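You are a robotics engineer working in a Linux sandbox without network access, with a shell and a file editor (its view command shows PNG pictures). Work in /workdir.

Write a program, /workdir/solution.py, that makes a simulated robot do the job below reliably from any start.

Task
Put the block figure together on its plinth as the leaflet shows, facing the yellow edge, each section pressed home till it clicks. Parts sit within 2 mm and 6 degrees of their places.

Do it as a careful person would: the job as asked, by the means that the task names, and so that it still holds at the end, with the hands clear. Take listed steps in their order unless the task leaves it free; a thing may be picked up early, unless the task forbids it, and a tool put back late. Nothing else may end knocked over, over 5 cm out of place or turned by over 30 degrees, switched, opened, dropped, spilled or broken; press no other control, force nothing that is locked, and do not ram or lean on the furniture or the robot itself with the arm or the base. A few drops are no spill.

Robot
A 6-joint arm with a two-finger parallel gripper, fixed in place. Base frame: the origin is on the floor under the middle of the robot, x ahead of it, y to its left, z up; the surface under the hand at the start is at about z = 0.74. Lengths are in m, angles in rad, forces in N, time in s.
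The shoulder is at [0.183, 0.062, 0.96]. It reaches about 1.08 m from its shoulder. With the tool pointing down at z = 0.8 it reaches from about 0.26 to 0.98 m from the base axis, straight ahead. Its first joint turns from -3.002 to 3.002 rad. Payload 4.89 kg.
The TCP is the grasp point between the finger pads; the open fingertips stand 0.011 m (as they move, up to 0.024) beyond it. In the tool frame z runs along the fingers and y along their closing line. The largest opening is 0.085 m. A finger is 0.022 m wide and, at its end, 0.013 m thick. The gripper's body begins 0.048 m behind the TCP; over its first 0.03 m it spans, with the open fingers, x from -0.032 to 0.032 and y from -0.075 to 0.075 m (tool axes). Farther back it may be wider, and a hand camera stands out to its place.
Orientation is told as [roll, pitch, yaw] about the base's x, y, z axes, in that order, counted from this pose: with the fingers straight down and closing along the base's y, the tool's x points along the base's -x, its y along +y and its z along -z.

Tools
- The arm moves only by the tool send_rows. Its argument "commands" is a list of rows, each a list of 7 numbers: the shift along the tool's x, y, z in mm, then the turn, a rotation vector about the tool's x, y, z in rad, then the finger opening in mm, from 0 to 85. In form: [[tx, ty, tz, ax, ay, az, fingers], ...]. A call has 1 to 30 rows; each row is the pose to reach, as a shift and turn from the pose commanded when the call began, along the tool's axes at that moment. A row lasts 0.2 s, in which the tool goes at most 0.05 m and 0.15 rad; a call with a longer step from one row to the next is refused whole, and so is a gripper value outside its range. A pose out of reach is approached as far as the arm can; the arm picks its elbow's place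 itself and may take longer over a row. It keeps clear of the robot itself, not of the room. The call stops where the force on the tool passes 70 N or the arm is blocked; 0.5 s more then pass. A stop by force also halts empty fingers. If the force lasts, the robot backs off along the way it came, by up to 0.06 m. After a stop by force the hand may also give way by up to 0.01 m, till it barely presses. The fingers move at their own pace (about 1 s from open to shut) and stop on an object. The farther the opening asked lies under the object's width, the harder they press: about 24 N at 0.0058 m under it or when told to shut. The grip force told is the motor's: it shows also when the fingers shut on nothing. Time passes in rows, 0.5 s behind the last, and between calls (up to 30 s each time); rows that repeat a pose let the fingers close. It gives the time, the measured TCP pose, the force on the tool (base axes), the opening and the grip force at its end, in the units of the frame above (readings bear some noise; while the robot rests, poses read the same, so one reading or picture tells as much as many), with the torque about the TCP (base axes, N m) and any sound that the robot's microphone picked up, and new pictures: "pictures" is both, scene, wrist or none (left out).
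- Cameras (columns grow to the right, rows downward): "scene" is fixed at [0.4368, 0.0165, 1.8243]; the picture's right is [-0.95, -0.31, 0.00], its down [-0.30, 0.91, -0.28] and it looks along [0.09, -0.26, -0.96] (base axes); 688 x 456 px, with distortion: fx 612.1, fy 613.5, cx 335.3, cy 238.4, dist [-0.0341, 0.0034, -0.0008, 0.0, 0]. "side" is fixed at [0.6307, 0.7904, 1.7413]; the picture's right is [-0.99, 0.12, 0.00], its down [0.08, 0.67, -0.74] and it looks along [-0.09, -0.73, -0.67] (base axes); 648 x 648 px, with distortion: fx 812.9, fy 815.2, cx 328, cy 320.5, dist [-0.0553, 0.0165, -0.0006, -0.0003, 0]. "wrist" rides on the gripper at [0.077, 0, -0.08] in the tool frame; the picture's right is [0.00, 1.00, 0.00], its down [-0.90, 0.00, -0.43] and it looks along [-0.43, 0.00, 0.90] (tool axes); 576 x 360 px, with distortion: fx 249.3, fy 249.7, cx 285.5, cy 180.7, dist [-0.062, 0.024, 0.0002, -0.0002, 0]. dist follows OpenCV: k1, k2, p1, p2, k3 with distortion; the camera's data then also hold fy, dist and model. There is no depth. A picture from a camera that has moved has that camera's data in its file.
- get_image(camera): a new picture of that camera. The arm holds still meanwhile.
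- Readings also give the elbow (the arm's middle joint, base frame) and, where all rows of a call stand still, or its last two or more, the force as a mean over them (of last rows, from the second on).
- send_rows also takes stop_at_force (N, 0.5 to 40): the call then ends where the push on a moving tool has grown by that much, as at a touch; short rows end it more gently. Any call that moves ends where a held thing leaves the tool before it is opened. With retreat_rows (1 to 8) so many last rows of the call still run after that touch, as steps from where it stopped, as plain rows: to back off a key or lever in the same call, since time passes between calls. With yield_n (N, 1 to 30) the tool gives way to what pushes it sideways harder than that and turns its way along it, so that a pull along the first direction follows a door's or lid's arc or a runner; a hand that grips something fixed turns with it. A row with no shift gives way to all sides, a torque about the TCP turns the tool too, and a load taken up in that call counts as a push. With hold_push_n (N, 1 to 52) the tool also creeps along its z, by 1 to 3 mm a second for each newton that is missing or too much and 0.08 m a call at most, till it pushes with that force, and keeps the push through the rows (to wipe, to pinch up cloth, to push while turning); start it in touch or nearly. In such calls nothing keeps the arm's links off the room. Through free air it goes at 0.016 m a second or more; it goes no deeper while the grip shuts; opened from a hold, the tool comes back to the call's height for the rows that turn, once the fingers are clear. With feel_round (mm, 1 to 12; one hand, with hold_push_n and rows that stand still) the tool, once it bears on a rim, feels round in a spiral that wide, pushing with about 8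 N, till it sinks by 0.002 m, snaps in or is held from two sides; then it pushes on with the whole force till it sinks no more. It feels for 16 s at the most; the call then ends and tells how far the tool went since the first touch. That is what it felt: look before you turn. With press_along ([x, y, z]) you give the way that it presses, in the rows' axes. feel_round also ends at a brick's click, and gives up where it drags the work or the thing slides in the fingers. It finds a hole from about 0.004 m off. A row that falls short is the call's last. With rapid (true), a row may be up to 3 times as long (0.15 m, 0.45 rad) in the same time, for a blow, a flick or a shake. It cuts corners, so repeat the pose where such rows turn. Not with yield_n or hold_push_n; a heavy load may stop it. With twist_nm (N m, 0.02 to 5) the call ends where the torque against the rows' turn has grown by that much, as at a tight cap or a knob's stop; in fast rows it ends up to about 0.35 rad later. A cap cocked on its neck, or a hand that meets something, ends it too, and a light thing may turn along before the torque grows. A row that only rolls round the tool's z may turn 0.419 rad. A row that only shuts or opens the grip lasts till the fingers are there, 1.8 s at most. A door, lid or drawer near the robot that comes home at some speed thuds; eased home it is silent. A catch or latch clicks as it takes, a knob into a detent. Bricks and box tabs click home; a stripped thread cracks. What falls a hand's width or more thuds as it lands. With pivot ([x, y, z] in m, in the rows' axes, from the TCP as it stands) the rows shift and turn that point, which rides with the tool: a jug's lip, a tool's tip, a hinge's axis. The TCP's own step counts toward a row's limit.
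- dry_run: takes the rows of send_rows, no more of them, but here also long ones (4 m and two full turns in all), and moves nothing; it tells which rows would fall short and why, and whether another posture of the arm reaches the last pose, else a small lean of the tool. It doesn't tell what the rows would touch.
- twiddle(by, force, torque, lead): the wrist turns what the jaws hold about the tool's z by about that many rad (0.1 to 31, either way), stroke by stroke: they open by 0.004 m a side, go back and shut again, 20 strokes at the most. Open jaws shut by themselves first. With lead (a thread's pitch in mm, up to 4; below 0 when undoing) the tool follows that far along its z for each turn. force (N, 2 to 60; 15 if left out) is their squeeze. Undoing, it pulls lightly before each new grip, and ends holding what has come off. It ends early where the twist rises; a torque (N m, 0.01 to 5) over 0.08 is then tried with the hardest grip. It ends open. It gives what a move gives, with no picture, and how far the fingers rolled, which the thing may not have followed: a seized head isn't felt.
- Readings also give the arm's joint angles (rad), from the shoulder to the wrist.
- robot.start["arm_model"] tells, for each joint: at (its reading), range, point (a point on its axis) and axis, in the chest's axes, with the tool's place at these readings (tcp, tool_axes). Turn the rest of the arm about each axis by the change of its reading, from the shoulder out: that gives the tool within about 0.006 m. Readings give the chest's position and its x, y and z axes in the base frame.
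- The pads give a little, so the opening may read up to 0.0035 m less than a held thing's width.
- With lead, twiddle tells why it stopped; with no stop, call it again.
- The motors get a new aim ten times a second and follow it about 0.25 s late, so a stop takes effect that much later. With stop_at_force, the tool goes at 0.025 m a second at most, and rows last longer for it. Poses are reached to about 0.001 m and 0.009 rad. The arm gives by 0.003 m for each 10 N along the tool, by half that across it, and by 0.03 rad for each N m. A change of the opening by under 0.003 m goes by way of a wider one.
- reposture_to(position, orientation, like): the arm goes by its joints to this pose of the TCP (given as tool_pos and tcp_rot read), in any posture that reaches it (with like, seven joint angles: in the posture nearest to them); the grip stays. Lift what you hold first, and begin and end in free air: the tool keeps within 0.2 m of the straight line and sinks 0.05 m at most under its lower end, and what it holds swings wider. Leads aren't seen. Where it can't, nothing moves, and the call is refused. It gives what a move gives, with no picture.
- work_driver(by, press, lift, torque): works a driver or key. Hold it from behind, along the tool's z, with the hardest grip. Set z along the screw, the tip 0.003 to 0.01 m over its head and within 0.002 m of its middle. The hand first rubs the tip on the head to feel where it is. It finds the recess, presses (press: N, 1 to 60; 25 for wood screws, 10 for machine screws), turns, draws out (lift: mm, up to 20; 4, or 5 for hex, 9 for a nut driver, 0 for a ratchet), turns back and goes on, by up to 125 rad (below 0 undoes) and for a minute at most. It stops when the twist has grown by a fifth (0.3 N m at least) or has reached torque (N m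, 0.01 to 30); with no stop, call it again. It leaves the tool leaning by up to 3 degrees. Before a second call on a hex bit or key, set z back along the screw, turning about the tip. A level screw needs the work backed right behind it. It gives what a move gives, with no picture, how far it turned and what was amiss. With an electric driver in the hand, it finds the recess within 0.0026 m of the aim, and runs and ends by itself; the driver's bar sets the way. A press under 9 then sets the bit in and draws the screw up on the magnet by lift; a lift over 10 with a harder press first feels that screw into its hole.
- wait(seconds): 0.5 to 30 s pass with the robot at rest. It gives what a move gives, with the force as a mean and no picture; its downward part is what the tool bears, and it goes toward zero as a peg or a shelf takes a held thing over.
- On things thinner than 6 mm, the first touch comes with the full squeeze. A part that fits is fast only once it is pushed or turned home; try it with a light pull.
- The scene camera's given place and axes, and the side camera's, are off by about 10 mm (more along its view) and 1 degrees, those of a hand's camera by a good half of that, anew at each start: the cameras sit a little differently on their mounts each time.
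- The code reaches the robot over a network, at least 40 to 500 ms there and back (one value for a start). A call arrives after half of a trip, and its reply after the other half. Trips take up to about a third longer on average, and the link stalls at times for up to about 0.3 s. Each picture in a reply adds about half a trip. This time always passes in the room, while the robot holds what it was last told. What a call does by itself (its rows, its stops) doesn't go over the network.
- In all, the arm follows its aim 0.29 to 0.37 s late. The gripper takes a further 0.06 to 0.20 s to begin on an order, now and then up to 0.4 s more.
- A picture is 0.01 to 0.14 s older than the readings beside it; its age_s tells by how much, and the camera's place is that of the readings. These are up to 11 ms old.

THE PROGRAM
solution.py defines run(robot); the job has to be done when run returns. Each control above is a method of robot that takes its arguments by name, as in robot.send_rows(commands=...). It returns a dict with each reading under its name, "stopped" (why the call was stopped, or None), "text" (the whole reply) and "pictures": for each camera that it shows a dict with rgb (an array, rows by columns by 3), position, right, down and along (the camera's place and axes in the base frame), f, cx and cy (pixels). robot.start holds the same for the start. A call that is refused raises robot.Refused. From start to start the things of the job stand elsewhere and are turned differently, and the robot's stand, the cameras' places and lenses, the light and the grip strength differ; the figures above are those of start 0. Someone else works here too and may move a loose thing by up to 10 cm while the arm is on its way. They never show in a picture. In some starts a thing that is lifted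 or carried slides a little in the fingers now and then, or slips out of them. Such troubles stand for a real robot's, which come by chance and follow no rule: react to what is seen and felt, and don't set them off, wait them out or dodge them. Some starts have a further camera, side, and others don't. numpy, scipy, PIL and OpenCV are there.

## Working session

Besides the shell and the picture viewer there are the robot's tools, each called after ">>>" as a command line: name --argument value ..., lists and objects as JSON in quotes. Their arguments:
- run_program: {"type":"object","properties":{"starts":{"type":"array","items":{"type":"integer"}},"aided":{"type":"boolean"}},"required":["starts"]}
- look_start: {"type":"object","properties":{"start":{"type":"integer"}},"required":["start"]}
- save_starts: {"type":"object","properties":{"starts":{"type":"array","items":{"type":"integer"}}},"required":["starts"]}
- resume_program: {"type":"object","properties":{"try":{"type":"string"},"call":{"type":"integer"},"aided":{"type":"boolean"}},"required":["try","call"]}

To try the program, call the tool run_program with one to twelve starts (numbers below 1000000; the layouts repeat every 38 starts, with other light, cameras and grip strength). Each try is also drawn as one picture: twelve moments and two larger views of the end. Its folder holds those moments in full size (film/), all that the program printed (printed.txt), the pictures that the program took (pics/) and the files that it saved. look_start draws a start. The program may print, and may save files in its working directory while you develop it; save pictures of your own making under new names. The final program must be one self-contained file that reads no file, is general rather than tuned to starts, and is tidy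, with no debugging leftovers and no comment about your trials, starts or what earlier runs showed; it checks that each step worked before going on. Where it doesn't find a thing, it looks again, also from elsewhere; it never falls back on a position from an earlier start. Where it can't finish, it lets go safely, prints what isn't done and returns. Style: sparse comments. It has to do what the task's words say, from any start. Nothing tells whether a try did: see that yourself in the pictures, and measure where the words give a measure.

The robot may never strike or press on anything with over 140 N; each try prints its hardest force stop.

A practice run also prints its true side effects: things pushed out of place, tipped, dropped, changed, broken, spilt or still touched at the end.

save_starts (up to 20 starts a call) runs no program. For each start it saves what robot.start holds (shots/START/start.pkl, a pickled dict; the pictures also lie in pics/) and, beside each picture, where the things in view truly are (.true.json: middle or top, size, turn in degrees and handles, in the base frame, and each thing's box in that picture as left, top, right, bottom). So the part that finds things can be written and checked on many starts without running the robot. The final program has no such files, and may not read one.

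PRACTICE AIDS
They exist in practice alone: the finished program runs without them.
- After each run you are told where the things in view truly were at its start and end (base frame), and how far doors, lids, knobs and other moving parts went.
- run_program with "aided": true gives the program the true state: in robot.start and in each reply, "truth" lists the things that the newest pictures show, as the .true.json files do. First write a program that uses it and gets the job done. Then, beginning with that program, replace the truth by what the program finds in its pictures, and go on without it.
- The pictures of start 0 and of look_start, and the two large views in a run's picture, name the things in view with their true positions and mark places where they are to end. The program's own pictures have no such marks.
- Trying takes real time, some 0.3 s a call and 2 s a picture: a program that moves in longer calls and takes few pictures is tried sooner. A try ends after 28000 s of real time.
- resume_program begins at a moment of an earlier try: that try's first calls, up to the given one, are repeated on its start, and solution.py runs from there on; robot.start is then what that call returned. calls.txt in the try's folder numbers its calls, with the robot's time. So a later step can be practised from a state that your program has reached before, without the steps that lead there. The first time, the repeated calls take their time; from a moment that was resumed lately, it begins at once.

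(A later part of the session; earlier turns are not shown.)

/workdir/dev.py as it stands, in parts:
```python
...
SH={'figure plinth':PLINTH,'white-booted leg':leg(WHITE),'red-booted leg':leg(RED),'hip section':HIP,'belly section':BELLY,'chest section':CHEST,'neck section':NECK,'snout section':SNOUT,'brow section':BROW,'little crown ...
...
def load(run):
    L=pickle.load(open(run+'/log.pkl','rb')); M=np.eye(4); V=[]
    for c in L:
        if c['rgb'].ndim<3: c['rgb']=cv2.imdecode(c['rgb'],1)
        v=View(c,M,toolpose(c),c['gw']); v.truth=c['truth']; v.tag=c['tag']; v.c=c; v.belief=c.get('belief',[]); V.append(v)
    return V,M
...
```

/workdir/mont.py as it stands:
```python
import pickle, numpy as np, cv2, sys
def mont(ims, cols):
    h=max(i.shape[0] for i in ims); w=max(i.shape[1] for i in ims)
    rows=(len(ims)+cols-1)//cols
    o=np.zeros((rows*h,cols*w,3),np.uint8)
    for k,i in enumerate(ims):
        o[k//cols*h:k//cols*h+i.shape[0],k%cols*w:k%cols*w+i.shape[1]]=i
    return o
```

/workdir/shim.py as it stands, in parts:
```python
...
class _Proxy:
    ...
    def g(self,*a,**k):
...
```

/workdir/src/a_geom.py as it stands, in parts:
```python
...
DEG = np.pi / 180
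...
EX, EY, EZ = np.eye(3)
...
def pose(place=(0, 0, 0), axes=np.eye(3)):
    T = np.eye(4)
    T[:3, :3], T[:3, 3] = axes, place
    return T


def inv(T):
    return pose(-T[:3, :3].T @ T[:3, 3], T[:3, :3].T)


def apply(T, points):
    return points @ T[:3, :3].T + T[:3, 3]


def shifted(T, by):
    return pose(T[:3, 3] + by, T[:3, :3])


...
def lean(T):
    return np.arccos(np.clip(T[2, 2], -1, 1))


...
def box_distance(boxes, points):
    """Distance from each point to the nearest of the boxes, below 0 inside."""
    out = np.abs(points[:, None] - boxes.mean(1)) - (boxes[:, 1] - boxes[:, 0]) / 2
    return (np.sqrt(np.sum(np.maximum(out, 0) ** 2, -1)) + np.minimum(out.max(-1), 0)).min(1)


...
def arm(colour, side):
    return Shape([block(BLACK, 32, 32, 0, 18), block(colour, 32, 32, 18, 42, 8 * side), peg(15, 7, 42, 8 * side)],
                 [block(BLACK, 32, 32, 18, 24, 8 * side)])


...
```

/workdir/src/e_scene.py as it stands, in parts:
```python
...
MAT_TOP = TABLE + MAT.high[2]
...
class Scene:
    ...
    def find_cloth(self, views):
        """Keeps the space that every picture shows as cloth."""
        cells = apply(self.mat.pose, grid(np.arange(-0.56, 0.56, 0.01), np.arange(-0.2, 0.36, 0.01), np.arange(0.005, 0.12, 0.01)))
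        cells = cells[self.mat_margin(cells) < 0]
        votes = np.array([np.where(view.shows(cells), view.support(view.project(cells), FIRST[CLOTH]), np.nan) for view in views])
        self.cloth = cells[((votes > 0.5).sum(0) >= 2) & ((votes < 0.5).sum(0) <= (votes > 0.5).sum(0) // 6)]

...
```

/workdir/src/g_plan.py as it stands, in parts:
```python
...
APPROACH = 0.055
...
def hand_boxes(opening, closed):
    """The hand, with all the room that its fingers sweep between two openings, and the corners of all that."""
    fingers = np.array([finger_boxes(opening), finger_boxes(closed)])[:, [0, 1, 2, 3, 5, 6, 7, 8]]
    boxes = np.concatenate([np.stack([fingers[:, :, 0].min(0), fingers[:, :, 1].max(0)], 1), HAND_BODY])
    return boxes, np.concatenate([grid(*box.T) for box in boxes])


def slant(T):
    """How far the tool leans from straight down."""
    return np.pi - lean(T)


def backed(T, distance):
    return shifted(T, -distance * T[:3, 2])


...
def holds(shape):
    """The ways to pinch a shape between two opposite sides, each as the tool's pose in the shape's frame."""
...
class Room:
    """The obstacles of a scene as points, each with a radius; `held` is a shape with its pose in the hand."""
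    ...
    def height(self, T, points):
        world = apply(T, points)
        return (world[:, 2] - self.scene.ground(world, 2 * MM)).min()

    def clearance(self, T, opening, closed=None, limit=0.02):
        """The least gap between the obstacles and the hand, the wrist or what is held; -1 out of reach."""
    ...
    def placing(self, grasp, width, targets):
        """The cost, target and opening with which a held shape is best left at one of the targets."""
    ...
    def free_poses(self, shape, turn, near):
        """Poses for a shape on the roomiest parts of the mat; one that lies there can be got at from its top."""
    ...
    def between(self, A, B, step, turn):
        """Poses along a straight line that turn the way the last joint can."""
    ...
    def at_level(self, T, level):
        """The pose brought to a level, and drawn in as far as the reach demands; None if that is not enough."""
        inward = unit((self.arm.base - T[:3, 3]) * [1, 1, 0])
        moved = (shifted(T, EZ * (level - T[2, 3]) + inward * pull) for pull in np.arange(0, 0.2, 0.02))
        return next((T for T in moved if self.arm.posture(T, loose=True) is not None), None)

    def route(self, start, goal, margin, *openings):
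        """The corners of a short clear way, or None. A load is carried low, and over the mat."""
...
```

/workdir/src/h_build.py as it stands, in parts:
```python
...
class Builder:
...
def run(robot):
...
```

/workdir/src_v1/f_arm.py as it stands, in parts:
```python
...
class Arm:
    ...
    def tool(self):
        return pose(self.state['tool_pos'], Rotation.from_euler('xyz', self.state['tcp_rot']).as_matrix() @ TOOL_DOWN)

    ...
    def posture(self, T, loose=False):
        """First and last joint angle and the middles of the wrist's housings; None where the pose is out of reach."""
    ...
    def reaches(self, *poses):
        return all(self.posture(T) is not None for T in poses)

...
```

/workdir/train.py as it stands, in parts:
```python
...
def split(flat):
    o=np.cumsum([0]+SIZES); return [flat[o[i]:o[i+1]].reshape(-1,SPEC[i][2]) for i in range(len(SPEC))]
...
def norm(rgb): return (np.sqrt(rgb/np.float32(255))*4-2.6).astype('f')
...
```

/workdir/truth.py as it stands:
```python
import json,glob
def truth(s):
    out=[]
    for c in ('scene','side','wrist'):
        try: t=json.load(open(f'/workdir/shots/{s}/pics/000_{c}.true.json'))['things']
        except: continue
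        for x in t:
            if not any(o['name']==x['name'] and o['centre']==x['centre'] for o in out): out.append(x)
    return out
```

```bash
cd /workdir; cat shim.py dev.py tr.py sp.py sub.py ksim.py; cat lab2.py
```

```text
# ---- development only
import pickle, time, traceback
_LOG=[]; _F=open('trace.txt','w'); _T0=time.process_time(); _depth=[0]; _truth=[None]
_NAMES={'left ear':'figure ear','right ear':'figure ear','white hand':'white figure hand','red hand':'red figure hand'}
def _p(*a): print('  '*_depth[0]+' '.join(str(x) for x in a),file=_F,flush=True)
def _err(name,shape,T):
    if _truth[0] is None or T is None: return ''
    c=[x for x in _truth[0] if x['name']==_NAMES.get(name,name)]
    if not c: return 'no truth'
    m=shape.middle(T)
    if shape is PLINTH: m=m-T[:3,1]*.0005
    x=min(c,key=lambda x:np.linalg.norm(x['centre']-m))
    yaw=min((wrap(np.arctan2((T@S)[1,0],(T@S)[0,0])-x['yaw']*DEG)/DEG for S in shape.twins),key=abs)
    d=(m-x['centre'])/MM
    return f"{'!!' if np.linalg.norm(d)>3 or (abs(yaw)>5 and x['tilt']<45) or abs(lean(T)/DEG-x['tilt'])>5 else ''}err {d.round(1)} yaw {yaw:.1f} tilt {lean(T)/DEG:.1f}/{x['tilt']}"
class _Proxy:
    def __init__(s,r): s._r=r; s.start=r.start; s.Refused=r.Refused; s.b=None; _truth[0]=r.start.get('truth')
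    def __getattr__(s,n): return getattr(s._r,n)
    def send_rows(s,**k):
        r=s._r.send_rows(**k); o={a:b for a,b in k.items() if a!='commands' and b}
        if 'stop_at_force' in o or 'hold_push_n' in o or r['stopped'] or r.get('heard'):
            _p('rows',len(k['commands']),list(o),'t',r['t'],str(r['stopped'])[:70],r.get('heard',''),r['ft_force'],'w',r['gripper_width'],r.get('the tool went since the first touch',''))
        if r['t']>_CAP: raise KeyboardInterrupt('cap')
        b=s.b
        if k.get('pictures'): _truth[0]=r.get('truth')
        if k.get('pictures')=='wrist':
            c=dict(r['pictures']['wrist']); st=r; tool=pose(r['tool_pos'],Rotation.from_euler('xyz',r['tcp_rot']).as_matrix()@TOOL_DOWN)
            c['rgb']=cv2.imencode('.png',c['rgb'])[1]
            c.update(tag=sys._getframe(4).f_code.co_name,tool_pos=st['tool_pos'],tcp_rot=st['tcp_rot'],gw=st['gripper_width'],truth=r.get('truth'),mount=b.mount.copy(),held=b.held and b.held.name,grasp=b.grasp,
                     belief=[(p.name,tool@b.grasp if p is b.held else p.pose) for p in b.scene.loose]+[('figure plinth',b.scene.figure.pose)],done=len(b.scene.figure.riders),mat=b.scene.mat.pose,leaflet=b.scene.leaflet.pose)
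            _LOG.append(c); _p('pic',len(_LOG)-1,'settled',((np.array(r['tool_pos'])-b.arm.state['tool_pos'])/MM).round(1))
        return r
_CAP=2200
def _wrap(cls,name,after=None):
    f=getattr(cls,name)
    def g(self,*a,**k):
        head=[getattr(x,'name','') for x in a[:1]]
        if cls is Builder: _p('>',name,*head,'t',self.arm.state['t'],'cpu',round(time.process_time()-_T0))
        _depth[0]+=1
        try:
            r=f(self,*a,**k)
            if after: after(self,r,*a,**k)
            return r
        except Trouble as e: _p('TROUBLE',e); raise
        finally: _depth[0]-=1
    setattr(cls,name,g)
def _explored(b,r):
    _p('mount',(b.mount[:3,3]/MM).round(1),(rotvec(b.mount)/DEG).round(2),'cloth',len(b.scene.cloth))
    for p in b.scene.loose: _p(p.name,p.pose is not None,_err(p.name,p.shape,p.pose))
def _hold(b,r,part,install,*ig):
    if r[0] is None: return _p('NO HOLD')
    T=part.pose@r[0].pose; _p('hold',(r[0].pose[:3,3]/MM).round(0),r[0].pose[:3,2].round(2),'cam',r[0].pose[:3,0].round(1),'w',round(r[0].width/MM),'open',round(r[1]/MM),'slant',round(slant(T)/DEG),'cost',round(r[0].cost,2))
_wrap(Builder,'explore',_explored); _wrap(Builder,'choose_hold',_hold)
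_wrap(Builder,'gauge',lambda b,r:_p('grasp',(b.grasp[:3,3]/MM).round(1),_err(b.held.name,b.held.shape,b.arm.tool@b.grasp)))
_wrap(Builder,'track_figure',lambda b,r,v:_p(r,_err('figure plinth',PLINTH,b.scene.figure.pose)))
_travel=Builder.travel
def _tr(b,goal,*a):
    r=_travel(b,goal,*a)
    if not r: _p('NO WAY',goal[:3,3].round(3))
    return r
Builder.travel=_tr
for _n in 'add find_figure pick install confirm set_down recover make_room search find_in inspect survey withdraw let_go'.split(): _wrap(Builder,_n)
_wrap(Scene,'seek',lambda s,r,body,*a,**k:_p('seek',getattr(body,'name','figure'),np.round(r,2),'flat' if body.slack is FLAT else 'free',_err(getattr(body,'name','figure plinth'),body.shape,body.pose)))
_wrap(Arm,'align',lambda a,r,goal:_p('align',((a.tool[:3,3]-goal[:3,3])/MM).round(1),round(angle_between(goal,a.tool),3),'t',a.state['t']))
_judge=judge
def judge(views,body,others=()):
    r=_judge(views,body,others)
    if sys._getframe(1).f_code.co_name!='seek': _p('judge',np.round(r,2))
    return r
_agree=Scene.agreement
def _ag(s,view,shape,T,others):
    r=_agree(s,view,shape,T,others)
    if r<-.1 or sys._getframe(2).f_code.co_name=='agreement': _p('agreement',round(r,2),[p.name for p in s.loose if p.pose is T])
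    return r
Scene.agreement=_ag
import sys
_run=run; _init=Builder.__init__
def _i(s,robot): _init(s,robot); robot.b=s
Builder.__init__=_i
def run(robot):
    px=_Proxy(robot); t=time.time()
    try: _run(px)
    except KeyboardInterrupt: print('CAP')
    except Exception: traceback.print_exc(); _p(traceback.format_exc())
    pickle.dump(_LOG,open('log.pkl','wb')); print('t',px.b.arm.state['t'],'cpu',round(time.process_time()-_T0),'pics',len(_LOG))
import pickle,glob,json,sys,time,os
for f in sorted(glob.glob('/workdir/src/[a-x]_*.py')): exec(compile(open(f).read(),f,'exec'))
from mont import mont
SH={'figure plinth':PLINTH,'white-booted leg':leg(WHITE),'red-booted leg':leg(RED),'hip section':HIP,'belly section':BELLY,'chest section':CHEST,'neck section':NECK,'snout section':SNOUT,'brow section':BROW,'little crown':CROWN,'figure ear':EAR,'white-sleeved arm':arm(WHITE,-1),'red-sleeved arm':arm(RED,1),'white figure hand':hand(WHITE),'red figure hand':hand(RED)}
def toolpose(c): return pose(c['tool_pos'],Rotation.from_euler('xyz',c['tcp_rot']).as_matrix()@TOOL_DOWN)
def truepose(x):
    s=SH[x['name']]; R=rot(EZ*x['yaw']*DEG); c=s.centre.copy()
    if s is PLINTH: c[1]-=0.0005
    T=pose(np.array(x['centre'])-R@c,R)
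    for z in (0.74,0.748):
        if abs(T[2,3]-z)<0.0012: T[2,3]=z-0.0001
    return T
def load(run):
    L=pickle.load(open(run+'/log.pkl','rb')); M=np.eye(4); V=[]
    for c in L:
        if c['rgb'].ndim<3: c['rgb']=cv2.imdecode(c['rgb'],1)
        v=View(c,M,toolpose(c),c['gw']); v.truth=c['truth']; v.tag=c['tag']; v.c=c; v.belief=c.get('belief',[]); V.append(v)
    return V,M
def draw(v,things,f=4,box=None,gamma=0.7):
    im=((v.rgb[...,::-1]/255.)**gamma*255).astype(np.uint8)
    x0,y0,x1,y1=box if box is not None else (0,0,*v.size)
    im=cv2.copyMakeBorder(im,300,300,300,300,0)[y0+300:y1+300,x0+300:x1+300]
    im=cv2.resize(im,None,fx=f,fy=f,interpolation=cv2.INTER_CUBIC)
    for i,(s,T) in enumerate(things):
        _,p,w,k,o=v.outline(s,T,things[:i]+things[i+1:])
        for q in p: cv2.circle(im,tuple(np.round((q-[x0,y0]+.5)*f-.5).astype(int)),1,(255,0,255),-1)
    return im
def crop(v,s,T,things=None,size=(400,300),k=1.15):
    c=v.project(s.middle(T)); r=s.radius/np.linalg.norm(s.middle(T)-v.eye)*v.focal[0]*k
    w=int(r)+1; h=int(w*size[1]/size[0]); c=np.clip(c,-50,v.size+50).astype(int); w=min(w,240);h=min(h,180)
    return cv2.resize(draw(v,things if things is not None else [(s,T)],size[0]/(2*w),(c[0]-w,c[1]-h,c[0]+w,c[1]+h)),size)
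NAMES={'left ear':'figure ear','right ear':'figure ear','white hand':'white figure hand','red hand':'red figure hand'}
def compare(name,shape,T,truth):
    if T is None: return 9,999,999
    x=min((x for x in truth if x['name']==NAMES.get(name,name)),key=lambda x:np.linalg.norm(x['centre']-shape.middle(T)))
    if x['tilt']<3: d,a=shape.gap(T,truepose(x)); return d,a/DEG,x['tilt']
    return np.linalg.norm(x['centre']-shape.middle(T)),abs(lean(T)/DEG-x['tilt']),x['tilt']
import sys,re
# tr.py run pattern before after [max]
L=open(sys.argv[1]+'/trace.txt').read().split('\n'); pat,b,a=sys.argv[2],int(sys.argv[3]),int(sys.argv[4]); mx=int(sys.argv[5]) if len(sys.argv)>5 else 99
keep=set(); n=0
for i,l in enumerate(L):
    if re.search(pat,l) and n<mx: n+=1; keep|=set(range(max(i-b,0),min(i+a+1,len(L))))
last=-1; out=''
for i in sorted(keep):
    l=L[i].strip(); l=re.sub(r' settled.*| cpu \d+','',l); l=re.sub(r'stopped in row (\d+): the force on the tool changed[^\[]*?(snap)? \[',r'TOUCH\1 \2 [',l); l=re.sub(r'stopped in row \d+: it sank[^\[]*?(snap)? \[',r'SANK \1 [',l)
    l=l.replace("['hold_push_n', 'press_along', 'feel_round']",'feel').replace("['stop_at_force']",'g').replace(' section',''); l=re.sub(r'\s+',' ',l)
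    if i!=last+1: out+=f'\n--{i}: '
    out+=l+' | '; last=i
print(sys.argv[1],out)
# sp.py run:idx ... : picture with belief outline, net
from dev import *
import label
ims=[]; cache={}
for a in sys.argv[1:]:
    run,i=a.split(':'); run='runs/'+run
    if run not in cache: cache={run:pickle.load(open(run+'/log.pkl','rb'))}
    c=cache[run][int(i)]; rgb=cv2.imdecode(c['rgb'],1) if c['rgb'].ndim<3 else c['rgb']
    ims.append(np.hstack([((rgb[...,::-1]/255.)**.8*255).astype(np.uint8),cv2.resize(label.PAL[classify(rgb).argmax(-1)],None,fx=2,fy=2,interpolation=0)]))
    if len(sys.argv)>3: ims[-1]=cv2.resize(ims[-1],None,fx=.66,fy=.66,interpolation=cv2.INTER_AREA)
cv2.imwrite('v/a.png',mont(ims,2 if len(sys.argv)>3 else 1))
def sub(f,a,b,n=1):
    s=open(f).read(); assert s.count(a)>=1,(f,a)
    if n==1: assert s.count(a)==1,(f,a,s.count(a))
    open(f,'w').write(s.replace(a,b))
def between(f,a,b,new):
    s=open(f).read(); i=s.index(a); j=s.index(b,i) if b else len(s); open(f,'w').write(s[:i]+new+s[j:])
# kinematic dry test of the planner: ksim.py mode seed count
from dev import *
from truth import truth
import types,traceback
import dev
dev.refine=lambda *a,**k:None
dev.judge=lambda *a,**k:(1,1)
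class Fake(Arm):
    tool=None; width=.085; clicked=True
    def follow(s,poses,**o):
        for T in poses:
            s.rows+=1
            if s.posture(T,loose=True) is None: s.log.append('UNREACH')
            s.tool=T
            if s.b.held is not None: s.hs.append(apply(T@s.b.grasp,s.b.held.shape.corners)[:,2].min()-MAT_TOP)
    def grip(s,o): s.opening=o; s.width=o if o else s.b.lastw
    def stay(s,*a,**k): pass
class B(Builder):
    def look(s): return None
    def gauge(s): return None
    def track_figure(s,v): return True
    def confirm(s,*a): pass
    def inspect(s,part):
        if not s.look_at(part.middle,s.outward(part.middle),.125+.8*part.shape.radius,33*DEG,part.shape.radius): s.arm.log.append('NOVIEW')
        return []
    def choose_hold(s,part,install,*ig):
        h,o=Builder.choose_hold(s,part,install,*ig)
        if not ig:
            s.arm.log.append('NOHOLD' if h is None else f"{'' if install else part.name[:6]+':'}{'xyz'[np.abs(h.pose[:3,1]).argmax()]}{slant(part.pose@h.pose)/DEG:.0f}")
            if h: s.lastw=h.width
        return h,o
    def travel(s,g,*a):
        t=time.time(); r=Builder.travel(s,g,*a); s.tmax=max(s.tmax,time.time()-t)
        if not r: s.arm.log.append('NOWAY')
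        return r
    def let_go(s,o):
        p=s.held; Builder.let_go(s,o)
        if p in s.scene.loose:
            R,rest=max(p.shape.releases,key=lambda r:r[0][2]@p.pose[2,:3]); s.arm.log.append(f'>{lean(p.pose)/DEG:.0f}')
            T=p.pose[:3,:3] if rest else turn_onto(p.pose[:3,2],EZ)@p.pose[:3,:3]
            p.pose=p.shape.standing(T,p.middle,MAT_TOP)
    def search(s,p): return True
def setup(lay,rng):
    st=pickle.load(open(f'shots/{lay}/start.pkl','rb')); b=B(types.SimpleNamespace(start=st)); tool=b.arm.tool
    b.arm=Fake(types.SimpleNamespace(start=st)); a=b.arm; a.tool=tool; a.b=b; a.log=[]; a.rows=0; a.hs=[]; b.tmax=0; sc=b.scene; sc.settle=lambda *a:None
    _,sc.mat.pose,sc.leaflet.pose=pickle.load(open(f'fits/scene{lay}.pkl','rb'))
    if sc.mat.pose[:3,1]@sc.mat.middle<0: sc.mat.pose=sc.mat.pose@MAT.twins[1]
    tr=list(truth(lay)); sc.figure.pose=truepose([x for x in tr if x['name']=='figure plinth'][0])
    for p in sc.loose:
        x=next((x for x in tr if x['name']==NAMES.get(p.name,p.name)),None)
        if x is None: continue
        tr.remove(x); R=min(p.shape.rests,key=lambda R:abs(lean(R)/DEG-x['tilt'])); c=np.array(x['centre'])
        p.pose=p.shape.standing(rot(EZ*x['yaw']*DEG)@R,c,float(sc.ground(c,.01)))
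    return b
if __name__=='__main__':
  mode=sys.argv[1]
  for seed in range(int(sys.argv[2]),int(sys.argv[3])):
    rng=np.random.default_rng(seed); lay=seed%38; b=setup(lay,rng); sc=b.scene; parts=[p for s in sc.steps for p in s]; t=time.time(); out=[]
    if mode=='drop':
        k=seed%15; part=parts[k]
        for p in parts[:k]: sc.loose.remove(p); sc.figure.riders.append((p.shape,p.goal))
        R=[R for R,r in part.shape.releases if r]; R=R[rng.integers(len(R))]; room=Room(sc,b.arm,part)
        while True:
            c=sc.figure.middle+(part.middle-sc.figure.middle)*rng.random()+rng.normal(size=3)*.05 if part.pose is not None else sc.figure.middle+rng.normal(size=3)*.1
            T=part.shape.standing(rot(EZ*rng.random()*6.3)@R,c,float(sc.ground(c,.01)))
            if room.gap(T,part.shape.boxes,.02)>.002 and (inv(sc.mat.pose)@T)[1,3]>-.17: break
        part.pose=T; parts=[part]; out.append(f'up{T[2,:3].round(1)} d{np.linalg.norm((c-sc.figure.middle)[:2]):.2f} r{np.linalg.norm((c-b.arm.base)[:2]):.2f}')
    for p in parts:
        if p.pose is None: out.append('missing '+p.name); sc.loose.remove(p); sc.figure.riders.append((p.shape,p.goal)); continue
        b.arm.log=[]
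        try:
            with contextlib.redirect_stdout(None): b.add(p)
        except Trouble as e: b.arm.log=b.arm.log[:9]+['FAIL']; sc.loose.remove(p); sc.figure.riders.append((p.shape,p.goal))
        if len(b.arm.log)>1 or mode=='drop': out.append(p.name[:9]+' '+' '.join(b.arm.log[:14]))
    print(seed,' | '.join(out),f'rows {b.arm.rows} h {np.mean(b.arm.hs or [0])*1000:.0f} t {time.time()-t:.0f}/{b.tmax:.1f}',flush=True)
# label runs of the real program: lab2.py run...
from auto import *
import auto
for run in sys.argv[1:]:
    t=time.time(); V,M=load(run); name=run.split('/')[1]; f=f'fits/{name}.pkl'; known=None; off=None
    c=V[-1].c; M[:]=c['mount']; M1=M.copy(); mat,leaf=c['mat'],c['leaflet']; lay=int(name.split('start')[1])%38
    _,mat,leaf=pickle.load(open(f'fits/scene{lay}.pkl','rb'))
    if os.path.exists(f): M[:],mat,leaf,known,*o=pickle.load(open(f,'rb')); off=o[0] if o else None
    seen=set(); W=[]
    for v in V:
        k=(tuple((v.eye*50).round()),tuple((v.camera[:3,0]*5).round()),v.c['done'],v.c['held'],str(v.truth))
        if k not in seen and v.truth: seen.add(k); W.append(v)
    V=W
    mat=Body(MAT,mat,FLAT*[1,1,1,1,1,1e-4]); leaf=Body(LEAFLET,leaf,FLAT*[.3,.3,1,1,1,.05]); I=solve(V,mat,leaf,first=(8,5) if M1[:3,3].any() else (14,10,6,4),known=known,off=off); D=inv(M1)@M
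    B=[b for b in I.values() if b.pose is not None and len(b.views)>5 and b.x['tilt']==0]
    off=np.mean([b.middle-b.shape.middle(b.anchor) for b in B],0)
    print(name,len(V),'dM',(D[:3,3]*1000).round(1),(rotvec(D)/DEG).round(2),'off',(solve.off*1000).round(1),(off*1000).round(1),[(b.x['name'][:9],b.x['tilt'],len(b.views)) for b in I.values() if b.pose is None],round(time.time()-t),flush=True)
    pickle.dump((M,mat.pose,leaf.pose,{k:b.pose for k,b in I.items()},solve.off),open(f,'wb')); write(name,V,mat,leaf)
```

```bash
cd /workdir; export OPENBLAS_NUM_THREADS=1; python3 tr.py runs/014_start87 'NO WAY' 22 8 1; python3 tr.py runs/014_start93 'NO HOLD' 14 14 1; cat runs/014_start93/printed.txt | head -20
```

```text
runs/014_start87 
--97: > track_figure t 129.8 | judge [0.72 0.94] | True err [-1.4 0.7 -0.1] yaw -0.5 tilt 0.0/0 | agreement 0.76 [] | > add red-booted leg t 129.8 | > pick red-booted leg t 129.8 | > inspect red-booted leg t 129.8 | pic 20 | seek red-booted leg [0.65 0.13] flat err [-1.4 0.3 0. ] yaw -69.4 tilt 90.0/90 | > choose_hold red-booted leg t 134.7 | hold [-20. -8. 1.] [0.97 0. 0.26] cam [-0.3 0. 1. ] w 48 open 62 slant 15 cost 1.65 | pic 21 | judge [0.76 0.69] | judge [0.76 0.69] | align [-0.8 -0.1 -0.3] 0.008 t 153.5 | rows 13 g t 156.9 None [0.2, 0.0, -0.4] w 0.0625 | > install red-booted leg t 160.5 | > set_down t 160.5 | > gauge t 160.5 | pic 22 | judge [0.71 0.72] | grasp [-5.4 -7.9 18.7] err [-0.6 -0.5 0.5] yaw 20.8 tilt 89.7/90 | NO WAY [ 0.578 -0.511 0.813] | rows 16 g t 170.5 TOUCH9 [-1.3, 0.4, 1.2] w 0.0481 | > let_go t 170.5 | > pick red-booted leg t 173.6 | > inspect red-booted leg t 173.6 | pic 23 | seek red-booted leg [0.63 0.16] flat err [-1. -0.5 0. ] yaw -174.0 tilt 90.0/90 | > choose_hold red-booted leg t 178.6 | hold [-17. -8.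 2.] [0.97 0. 0.26] cam [-0.3 0. 1. ] w 48 open 62 slant 15 cost 1.37 | 
runs/014_start93 
--129: judge [-0.6 0.95] | judge [-0.6 0.95] | TROUBLE the hip has moved | > recover t 185.8 | > search hip t 185.8 | pic 26 | pic 27 | > find_in hip t 193.9 | seek hip [0.72 0.1 ] flat err [ 0.6 -0.2 -0.2] yaw -0.2 tilt 0.0/0 | > pick hip t 193.9 | > inspect hip t 193.9 | pic 28 | seek hip [0.71 0.11] flat err [ 0.6 -0.6 -0.2] yaw -0.4 tilt 0.0/0 | > choose_hold hip t 198.3 | NO HOLD | > make_room hip t 198.3 | TROUBLE the fingers cannot get at the hip | > recover t 198.3 | > pick hip t 198.3 | > inspect hip t 198.3 | pic 29 | seek hip [0.72 0.1 ] flat err [ 0.8 -0.5 -0.2] yaw -0.2 tilt 0.0/0 | > choose_hold hip t 208.8 | NO HOLD | > make_room hip t 208.8 | TROUBLE the fingers cannot get at the hip | > recover t 208.8 | > pick hip t 208.8 | > inspect hip t 208.8 | 
Trying again with the hip section: the hip section has moved.
Trying again with the hip section: the fingers cannot get at the hip section.
Trying again with the hip section: the fingers cannot get at the hip section.
Trying again with the hip section: the fingers cannot get at the hip section.
Trying again with the hip section: the fingers cannot get at the hip section.
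Trying again with the hip section: the fingers cannot get at the hip section.
Trying again with the hip section: the fingers cannot get at the hip section.
Trying again with the hip section: the fingers cannot get at the hip section.
Trying again with the hip section: the fingers cannot get at the hip section.
Trying again with the hip section: the fingers cannot get at the hip section.
Trying again with the hip section: the fingers cannot get at the hip section.
Trying again with the hip section: the fingers cannot get at the hip section.
Stopped: the hip section could not be fitted
Not fitted: hip section, belly section, chest section, neck section, snout section, brow section, left ear, right ear, little crown, white-sleeved arm, red-sleeved arm, white hand, red hand
t 316.1 cpu 176 pics 39
```

```bash
cd /workdir; export OPENBLAS_NUM_THREADS=1; cat > rp.py <<'E'
# replay helper: builder in the state of a logged picture
from dev import *
import types
def state(run,i,cloth=True):
    V,M=load(run); c=V[i].c; M[:]=c['mount']; lay=int(run.split('start')[1])%38
    st=pickle.load(open(f'shots/{lay}/start.pkl','rb'))
    b=Builder(types.SimpleNamespace(start=st)); sc=b.scene; b.mount=M
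    b.arm.state=dict(tool_pos=c['tool_pos'],tcp_rot=c['tcp_rot'],gripper_width=c['gw'])
    sc.mat.pose,sc.leaflet.pose=c['mat'],c['leaflet']; bel=dict(c['belief']); sc.figure.pose=bel['figure plinth']
    for p in [p for s in sc.steps for p in s]:
        if p.name in bel: p.pose=bel[p.name]
        else: sc.loose.remove(p); sc.figure.riders.append((p.shape,p.goal))
        if p.name==c['held']: b.held,b.grasp,p.pose=p,c['grasp'],None
    if cloth: sc.find_cloth(V[:11])
    return b,V,{p.name:p for s in sc.steps for p in s}
E
cat > t1.py <<'E'
from rp import *
b,V,P=state('runs/014_start87',22); sc=b.scene
print('tool',b.arm.tool.round(3),'mat local',apply(inv(sc.mat.pose),b.arm.tool[:3,3]), b.arm.posture(b.arm.tool,True)[:2])
room=Room(sc,b.arm); shape=b.held.shape
for turn,_ in shape.releases:
    print('slant',slant(pose(axes=turn)@inv(b.grasp))/DEG, lean(turn)/DEG)
    if slant(pose(axes=turn)@inv(b.grasp))>68*DEG: continue
    F=room.free_poses(shape,turn,b.arm.tool[:3,3]); c,t,o=room.placing(b.grasp,b.arm.width,F); print(len(F),c,None if t is None else t[:3,3])
    if t is not None:
        G=shifted(t@inv(b.grasp),EZ*.03); R=b.room; print(G.round(3),b.arm.posture(G)[:2],R.clearance(b.arm.tool,b.arm.width),R.clearance(G,b.arm.width))
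        print(R.route(b.arm.tool,G,.006,b.arm.width,b.arm.width))
        for lv in (.79,.81,.85,.9,1.0):
            A,B=R.at_level(b.arm.tool,lv),R.at_level(G,lv)
            print(lv,[round(R.clearance(T,b.arm.width)*1000) for T in R.between(A,B,.04,.3)])
E
python3 t1.py; python3 sp.py 014_start93:28 014_start93:26
```

```text
tool [[-0.632 -0.756 -0.169  0.402]
 [-0.73   0.654 -0.199 -0.42 ]
 [ 0.261 -0.002 -0.965  0.801]
 [ 0.     0.     0.     1.   ]] mat local [ 0.34075367 -0.14481759  0.0609563 ] (np.float64(-1.0243140306606142), np.float64(-1.8922065795154839))
slant 105.0 0.0
slant 104.24989633397388 17.999999999999986
slant 104.24989633397388 17.999999999999986
slant 87.0 17.999999999999986
slant 122.99999999999999 17.999999999999986
slant 102.67913865291908 31.999999999999986
slant 102.67913865291908 31.999999999999986
slant 100.54529058949954 45.00000000000001
slant 15.000000000000009 89.99999999999999
4 0.04892464919854907 [ 0.57317474 -0.50474071  0.764     ]
[[ 0.837  0.5    0.224  0.577]
 [ 0.483 -0.866  0.129 -0.512]
 [ 0.259  0.    -0.966  0.813]
 [ 0.     0.     0.     1.   ]] (np.float64(-1.0537201671999705), np.float64(1.5640436246880882)) -0.003607216327312687 0.02
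None
0.79 [-5, -9, -10, -12, -14, -15, -13, -10, -6, -4, 7, 11, 12, 8]
0.81 [-2, 1, -1, -2, -2, -1, -6, -1, 0, 9, 16, 20, 20, 20]
0.85 [-4, -3, -1, 2, 7, 12, 18, 19, 20, 20, 20, 20, 20, 20]
0.9 [8, 6, 6, 6, 6, 16, 20, 20, 20, 20, 20, 20, 20, 20]
1.0 [20, 20, 20, 20, 20, 20, 20, 20, 20, 20, 20, 20, 20, 20]
slant 165.0 89.99999999999999
slant 90.0 89.99999999999999
slant 81.74569530958945 123.69006752597977
slant 74.99999999999999 180.0
```

View /workdir/v/a.png

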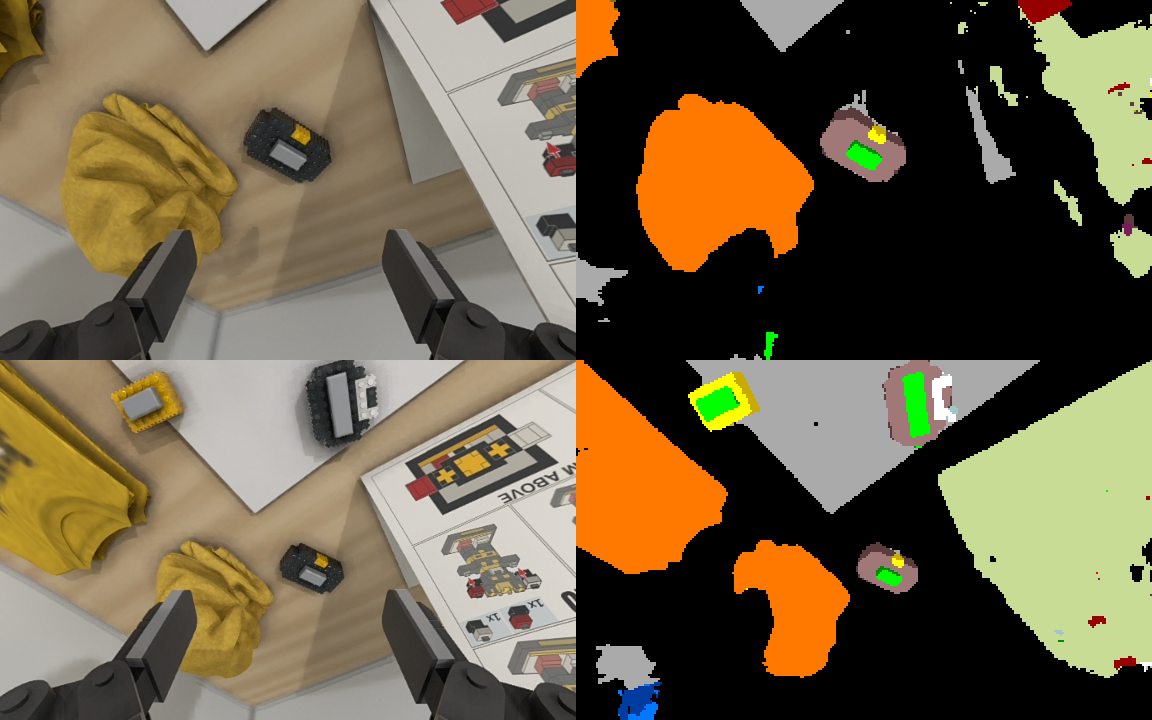

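```bash
cd /workdir; export OPENBLAS_NUM_THREADS=1; cat >> rp.py <<'E'
def why(room,T,opening,closed=None):
    p=room.arm.posture(T,True)
    if p is None: return 'reach'
    h=p[2]; x,y,_=apply(inv(room.scene.mat.pose),h).T; boxes,corners=hand_boxes(round(opening,3),round(opening if closed is None else closed,3))
    d,i=room.tree.query(h); g=box_distance(boxes,apply(inv(T),room.points))-room.radii; k=g.argmin()
    return dict(house=(round((d.min()-.075)*1000),room.points[i[d.argmin()]].round(3).tolist()),low=round((h[:,2].min()-MAT_TOP-.075)*1000),wx=round((.64-np.abs(x).max()-.075)*1000),wy=round((.45-y.max()-.075)*1000),floor=round(room.height(T,corners)*1000),hand=(round(g[k]*1000),room.points[k].round(3).tolist(),apply(inv(T),room.points[k]).round(3).tolist()))
E
cat > t1.py <<'E'
from rp import *
b,V,P=state('runs/014_start87',22); sc=b.scene
for dz in (-.025,0,.02,.05,.1): print(why(b.room,shifted(b.arm.tool,EZ*dz),b.arm.width))
print(len(sc.cloth),sc.cloth[:,2].max())
b,V,P=state('runs/014_start93',29); sc=b.scene; p=P['hip section']; room=Room(sc,b.arm,p)
print(p.pose.round(3),apply(inv(sc.mat.pose),p.middle),np.linalg.norm((p.middle-b.arm.base)[:2]),b.arm.base)
n=0
for h in holds(p.shape):
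    T=p.pose@h.pose
    if slant(T)<62*DEG and b.arm.reaches(T,backed(T,APPROACH)):
        n+=1
        if n%25==0: print(round(slant(T)/DEG),h.width,T[:3,2].round(1),T[:3,0].round(1),why(room,T,h.width+.008))
print(n)
E
python3 t1.py; python3 sp.py 014_start87:20 014_start87:22
```

```text
{'house': (101, [0.399, -0.444, 0.855]), 'low': 178, 'wx': 187, 'wy': 525, 'floor': 12, 'hand': (6, [0.399, -0.444, 0.845], [0.038, -0.014, -0.061])}
{'house': (124, [0.399, -0.444, 0.855]), 'low': 203, 'wx': 187, 'wy': 525, 'floor': 37, 'hand': (2, [0.399, -0.444, 0.855], [0.034, -0.013, -0.047])}
{'house': (142, [0.399, -0.444, 0.855]), 'low': 223, 'wx': 187, 'wy': 525, 'floor': 57, 'hand': (11, [0.399, -0.444, 0.855], [0.028, -0.013, -0.028])}
{'house': (170, [0.399, -0.444, 0.855]), 'low': 253, 'wx': 187, 'wy': 525, 'floor': 87, 'hand': (8, [0.406, -0.451, 0.845], [0.019, -0.023, 0.011])}
{'house': (217, [0.399, -0.444, 0.855]), 'low': 303, 'wx': 187, 'wy': 525, 'floor': 137, 'hand': (29, [0.406, -0.451, 0.855], [0.008, -0.023, 0.05])}
4528 0.8551654368865929
[[-0.918 -0.398 -0.     0.696]
 [ 0.398 -0.918  0.    -0.745]
 [-0.     0.     1.     0.74 ]
 [ 0.     0.     0.     1.   ]] [0.31403333 0.26276955 0.0140177 ] 0.9791549199280297 [5.99e-02 1.00e-04 9.60e-01]
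30 0.048 [ 0.5 -0.2 -0.9] [ 0.8 -0.3  0.5] {'house': (-12, [0.484, -0.655, 0.855]), 'low': 94, 'wx': 112, 'wy': 222, 'floor': -14, 'hand': (-16, [0.612, -0.74, 0.845], [-0.023, 0.029, -0.124])}
60 0.048 [ 0.8 -0.3 -0.5] [-0.5  0.2 -0.9] {'house': (-71, [0.414, -0.627, 0.805]), 'low': -21, 'wx': 74, 'wy': 316, 'floor': -32, 'hand': (-38, [0.569, -0.697, 0.835], [-0.003, -0.007, -0.147])}
45 0.048 [ 0.6 -0.3 -0.7] [ 0.6 -0.3  0.7] {'house': (-61, [0.449, -0.634, 0.855]), 'low': 46, 'wx': 94, 'wy': 270, 'floor': -4, 'hand': (-26, [0.59, -0.719, 0.845], [-0.015, 0.018, -0.138])}
45 0.048 [ 0.6 -0.3 -0.7] [-0.6  0.3 -0.7] {'house': (-57, [0.378, -0.648, 0.855]), 'low': 49, 'wx': 90, 'wy': 283, 'floor': -1, 'hand': (-27, [0.583, -0.712, 0.845], [0.014, -0.014, -0.132])}
15 0.048 [ 0.2 -0.1 -1. ] [ 0.9 -0.4  0.3] {'house': (46, [0.484, -0.683, 0.855]), 'low': 152, 'wx': 126, 'wy': 181, 'floor': 0, 'hand': (-9, [0.626, -0.782, 0.815], [-0.023, 0.062, -0.061])}
30 0.048 [ 0.5 -0.2 -0.9] [-0.8  0.3 -0.5] {'house': (-3, [0.484, -0.655, 0.855]), 'low': 103, 'wx': 113, 'wy': 218, 'floor': -5, 'hand': (-12, [0.619, -0.747, 0.845], [0.024, -0.033, -0.114])}
60 0.048 [ 0.8 -0.3 -0.5] [ 0.5 -0.2  0.9] {'house': (-69, [0.414, -0.627, 0.805]), 'low': -15, 'wx': 74, 'wy': 319, 'floor': 6, 'hand': (-38, [0.569, -0.697, 0.835], [-0.001, 0.007, -0.141])}
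45 0.048 [ 0.6 -0.3 -0.7] [-0.6  0.3 -0.7] {'house': (-69, [0.428, -0.627, 0.855]), 'low': 36, 'wx': 89, 'wy': 287, 'floor': -14, 'hand': (-33, [0.576, -0.704, 0.845], [0.008, -0.011, -0.145])}
30 0.048 [ 0.5 -0.2 -0.9] [ 0.8 -0.3  0.5] {'house': (-4, [0.414, -0.669, 0.855]), 'low': 102, 'wx': 106, 'wy': 244, 'floor': -6, 'hand': (-20, [0.605, -0.733, 0.835], [-0.02, 0.025, -0.102])}
15 0.048 [ 0.2 -0.1 -1. ] [-0.9  0.4 -0.3] {'house': (55, [0.484, -0.683, 0.855]), 'low': 160, 'wx': 126, 'wy': 184, 'floor': 9, 'hand': (-6, [0.576, -0.704, 0.825], [0.094, -0.011, -0.081])}
30 0.048 [ 0.5 -0.2 -0.9] [ 0.8 -0.3  0.5] {'house': (-1, [0.484, -0.655, 0.855]), 'low': 104, 'wx': 115, 'wy': 210, 'floor': -4, 'hand': (-10, [0.619, -0.747, 0.845], [-0.031, 0.033, -0.117])}
60 0.048 [ 0.8 -0.3 -0.5] [-0.5  0.2 -0.9] {'house': (-71, [0.456, -0.598, 0.805]), 'low': -17, 'wx': 71, 'wy': 330, 'floor': -28, 'hand': (-38, [0.569, -0.697, 0.825], [0.002, -0.007, -0.127])}
30 0.048 [ 0.5 -0.2 -0.9] [ 0.8 -0.3  0.5] {'house': (11, [0.414, -0.669, 0.855]), 'low': 118, 'wx': 108, 'wy': 235, 'floor': 10, 'hand': (-16, [0.612, -0.74, 0.845], [-0.023, 0.029, -0.097])}
30 0.048 [ 0.5 -0.2 -0.9] [-0.8  0.3 -0.5] {'house': (-7, [0.407, -0.662, 0.855]), 'low': 100, 'wx': 103, 'wy': 253, 'floor': -8, 'hand': (-23, [0.598, -0.726, 0.845], [0.013, -0.022, -0.112])}
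45 0.048 [ 0.6 -0.3 -0.7] [ 0.6 -0.3  0.7] {'house': (-73, [0.364, -0.648, 0.855]), 'low': 32, 'wx': 87, 'wy': 296, 'floor': -18, 'hand': (-36, [0.569, -0.697, 0.845], [-0.005, 0.007, -0.149])}
45 0.048 [ 0.6 -0.3 -0.7] [-0.6  0.3 -0.7] {'house': (-67, [0.357, -0.641, 0.855]), 'low': 40, 'wx': 85, 'wy': 304, 'floor': -10, 'hand': (-36, [0.569, -0.697, 0.845], [0.005, -0.007, -0.137])}
60 0.048 [ 0.8 -0.3 -0.5] [ 0.5 -0.2  0.9] {'house': (-69, [0.456, -0.598, 0.815]), 'low': -12, 'wx': 70, 'wy': 330, 'floor': 9, 'hand': (-38, [0.569, -0.697, 0.835], [0.003, 0.007, -0.129])}
60 0.048 [ 0.8 -0.3 -0.5] [-0.5  0.2 -0.9] {'house': (-71, [0.329, -0.641, 0.785]), 'low': -36, 'wx': 68, 'wy': 340, 'floor': -47, 'hand': (-31, [0.576, -0.704, 0.805], [-0.008, -0.011, -0.109])}
60 0.048 [ 0.8 -0.3 -0.5] [ 0.5 -0.2  0.9] {'house': (-71, [0.449, -0.591, 0.815]), 'low': -12, 'wx': 69, 'wy': 337, 'floor': 8, 'hand': (-38, [0.569, -0.697, 0.825], [-0.002, 0.007, -0.118])}
15 0.048 [ 0.2 -0.1 -1. ] [-0.9  0.4 -0.3] {'house': (57, [0.484, -0.655, 0.855]), 'low': 162, 'wx': 120, 'wy': 200, 'floor': 10, 'hand': (-12, [0.562, -0.69, 0.845], [0.089, -0.003, -0.099])}
518
```

View /workdir/v/a.png

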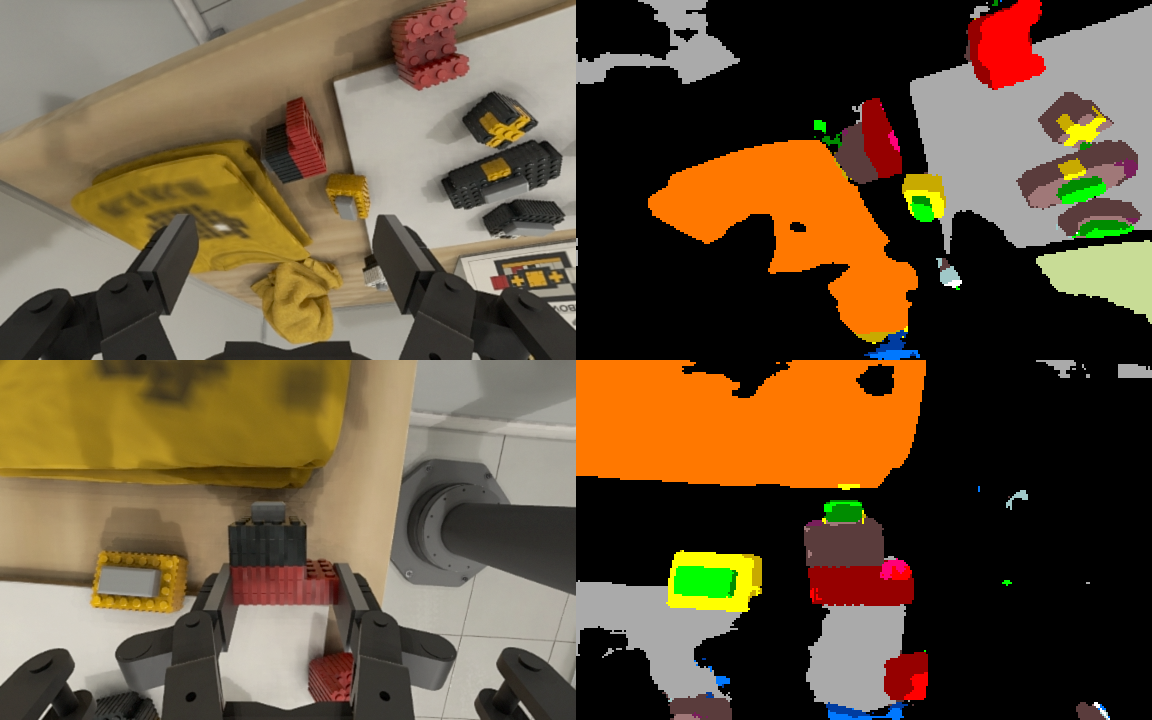

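```bash
cd /workdir; export OPENBLAS_NUM_THREADS=1; cat > t2.py <<'E'
from dev import *
from truth import truth
import collections
D=collections.defaultdict(list)
for lay in range(38):
    mat=pickle.load(open(f'fits/scene{lay}.pkl','rb'))[1]
    for x in truth(lay):
        if x['name'] not in SH: D[x['name']].append((lay,x))
for n,l in D.items():
    print(n,len(l),l[0][1]); 
    if 'size' in l[0][1]: print('  sizes',np.array([x['size'] for _,x in l]).min(0),np.array([x['size'] for _,x in l]).max(0))
E
python3 t2.py; cat l0.log
```

```text
(no output)
```

```bash
cd /workdir; export OPENBLAS_NUM_THREADS=1; cat truth.py; python3 -c "
import json
d=json.load(open('shots/11/pics/000_scene.true.json')) if __import__('os').path.exists('shots/11/pics/000_scene.true.json') else None
print([x['name'] for x in d] if isinstance(d,list) else d)"; ls shots/11 shots/11/pics; grep -n "cloth\|CLOTH" auto.py label.py | head -30; python3 -c "
from mont import mont
import cv2
cv2.imwrite('v/a.png',mont([cv2.resize(cv2.imread(f'shots/{k}/pics/000_scene.png'),None,fx=.6,fy=.6,interpolation=cv2.INTER_AREA) for k in (0,1,2,3,11,17,20,25,30)],3))"
```

```text
import json,glob
def truth(s):
    out=[]
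    for c in ('scene','side','wrist'):
        try: t=json.load(open(f'/workdir/shots/{s}/pics/000_{c}.true.json'))['things']
        except: continue
        for x in t:
            if not any(o['name']==x['name'] and o['centre']==x['centre'] for o in out): out.append(x)
    return out
{'time_s': 0.0, 'things': [{'name': 'figure plinth', 'centre': [0.655, -0.261, 0.765], 'size': [0.14, 0.105, 0.034], 'yaw': -154.0, 'tilt': 0, 'foot_top_z': [0.748, 0.781], 'box': [299, 214, 369, 267]}, {'name': 'white-booted leg', 'centre': [0.819, -0.191, 0.771], 'size': [0.032, 0.048, 0.046], 'yaw': -85.0, 'tilt': 0, 'foot_top_z': [0.748, 0.793], 'box': [406, 230, 437, 255]}, {'name': 'red-booted leg', 'centre': [0.389, -0.437, 0.756], 'size': [0.032, 0.048, 0.046], 'yaw': -40.0, 'tilt': 90, 'foot_top_z': [0.74, 0.772], 'box': [166, 247, 194, 279]}, {'name': 'hip section', 'centre': [0.577, -0.392, 0.762], 'size': [0.08, 0.048, 0.028], 'yaw': -116.0, 'tilt': 0, 'foot_top_z': [0.748, 0.775], 'box': [248, 262, 291, 303]}, {'name': 'belly section', 'centre': [0.951, 0.084, 0.754], 'size': [0.08, 0.048, 0.028], 'yaw': 67.0, 'tilt': 0, 'foot_top_z': [0.74, 0.767], 'box': [505, 137, 545, 174]}, {'name': 'chest section', 'centre': [0.792, -0.325, 0.765], 'size': [0.16, 0.048, 0.034], 'yaw': -141.0, 'tilt': 0, 'foot_top_z': [0.748, 0.781], 'box': [340, 277, 425, 315]}, {'name': 'neck section', 'centre': [0.474, -0.475, 0.759], 'size': [0.048, 0.032, 0.028], 'yaw': -45.0, 'tilt': 20, 'foot_top_z': [0.74, 0.777], 'box': [193, 284, 218, 314]}, {'name': 'snout section', 'centre': [0.681, -0.428, 0.762], 'size': [0.064, 0.056, 0.028], 'yaw': 19.0, 'tilt': 0, 'foot_top_z': [0.748, 0.775], 'box': [292, 304, 328, 337]}, {'name': 'brow section', 'centre': [0.926, -0.055, 0.765], 'size': [0.096, 0.048,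 0.034], 'yaw': 132.0, 'tilt': 0, 'foot_top_z': [0.748, 0.781], 'box': [476, 179, 512, 228]}, {'name': 'little crown', 'centre': [0.747, -0.158, 0.76], 'size': [0.032, 0.032, 0.024], 'yaw': 46.0, 'tilt': 0, 'foot_top_z': [0.748, 0.772], 'box': [384, 202, 406, 225]}, {'name': 'figure ear', 'centre': [0.987, 0.021, 0.752], 'size': [0.024, 0.024, 0.024], 'yaw': -12.0, 'tilt': 0, 'foot_top_z': [0.74, 0.764], 'box': [523, 176, 542, 196]}, {'name': 'figure ear', 'centre': [0.508, -0.352, 0.76], 'size': [0.024, 0.024, 0.024], 'yaw': 96.0, 'tilt': 0, 'foot_top_z': [0.748, 0.772], 'box': [239, 241, 257, 259]}, {'name': 'white-sleeved arm', 'centre': [0.617, -0.594, 0.774], 'size': [0.04, 0.032, 0.052], 'yaw': -3.0, 'tilt': 0, 'foot_top_z': [0.748, 0.799], 'box': [224, 373, 255, 400]}, {'name': 'red-sleeved arm', 'centre': [0.779, -0.016, 0.774], 'size': [0.04, 0.032, 0.052], 'yaw': 64.0, 'tilt': 0, 'foot_top_z': [0.748, 0.799], 'box': [422, 144, 450, 174]}, {'name': 'white figure hand', 'centre': [0.904, -0.118, 0.763], 'size': [0.032, 0.024, 0.03], 'yaw': 131.0, 'tilt': 0, 'foot_top_z': [0.748, 0.778], 'box': [463, 214, 485, 238]}, {'name': 'red figure hand', 'centre': [0.424, -0.338, 0.76], 'size': [0.032, 0.024, 0.03], 'yaw': -41.0, 'tilt': 20, 'foot_top_z': [0.74, 0.78], 'box': [205, 215, 225, 240]}]}
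shots/11:
pics
start.pkl

shots/11/pics:
000_scene.json
000_scene.png
000_scene.true.json
000_side.json
000_side.png
000_side.true.json
000_wrist.json
000_wrist.png
000_wrist.true.json
label.py:30:    lab[m.ravel()&free]=FIRST[CLOTH]
```

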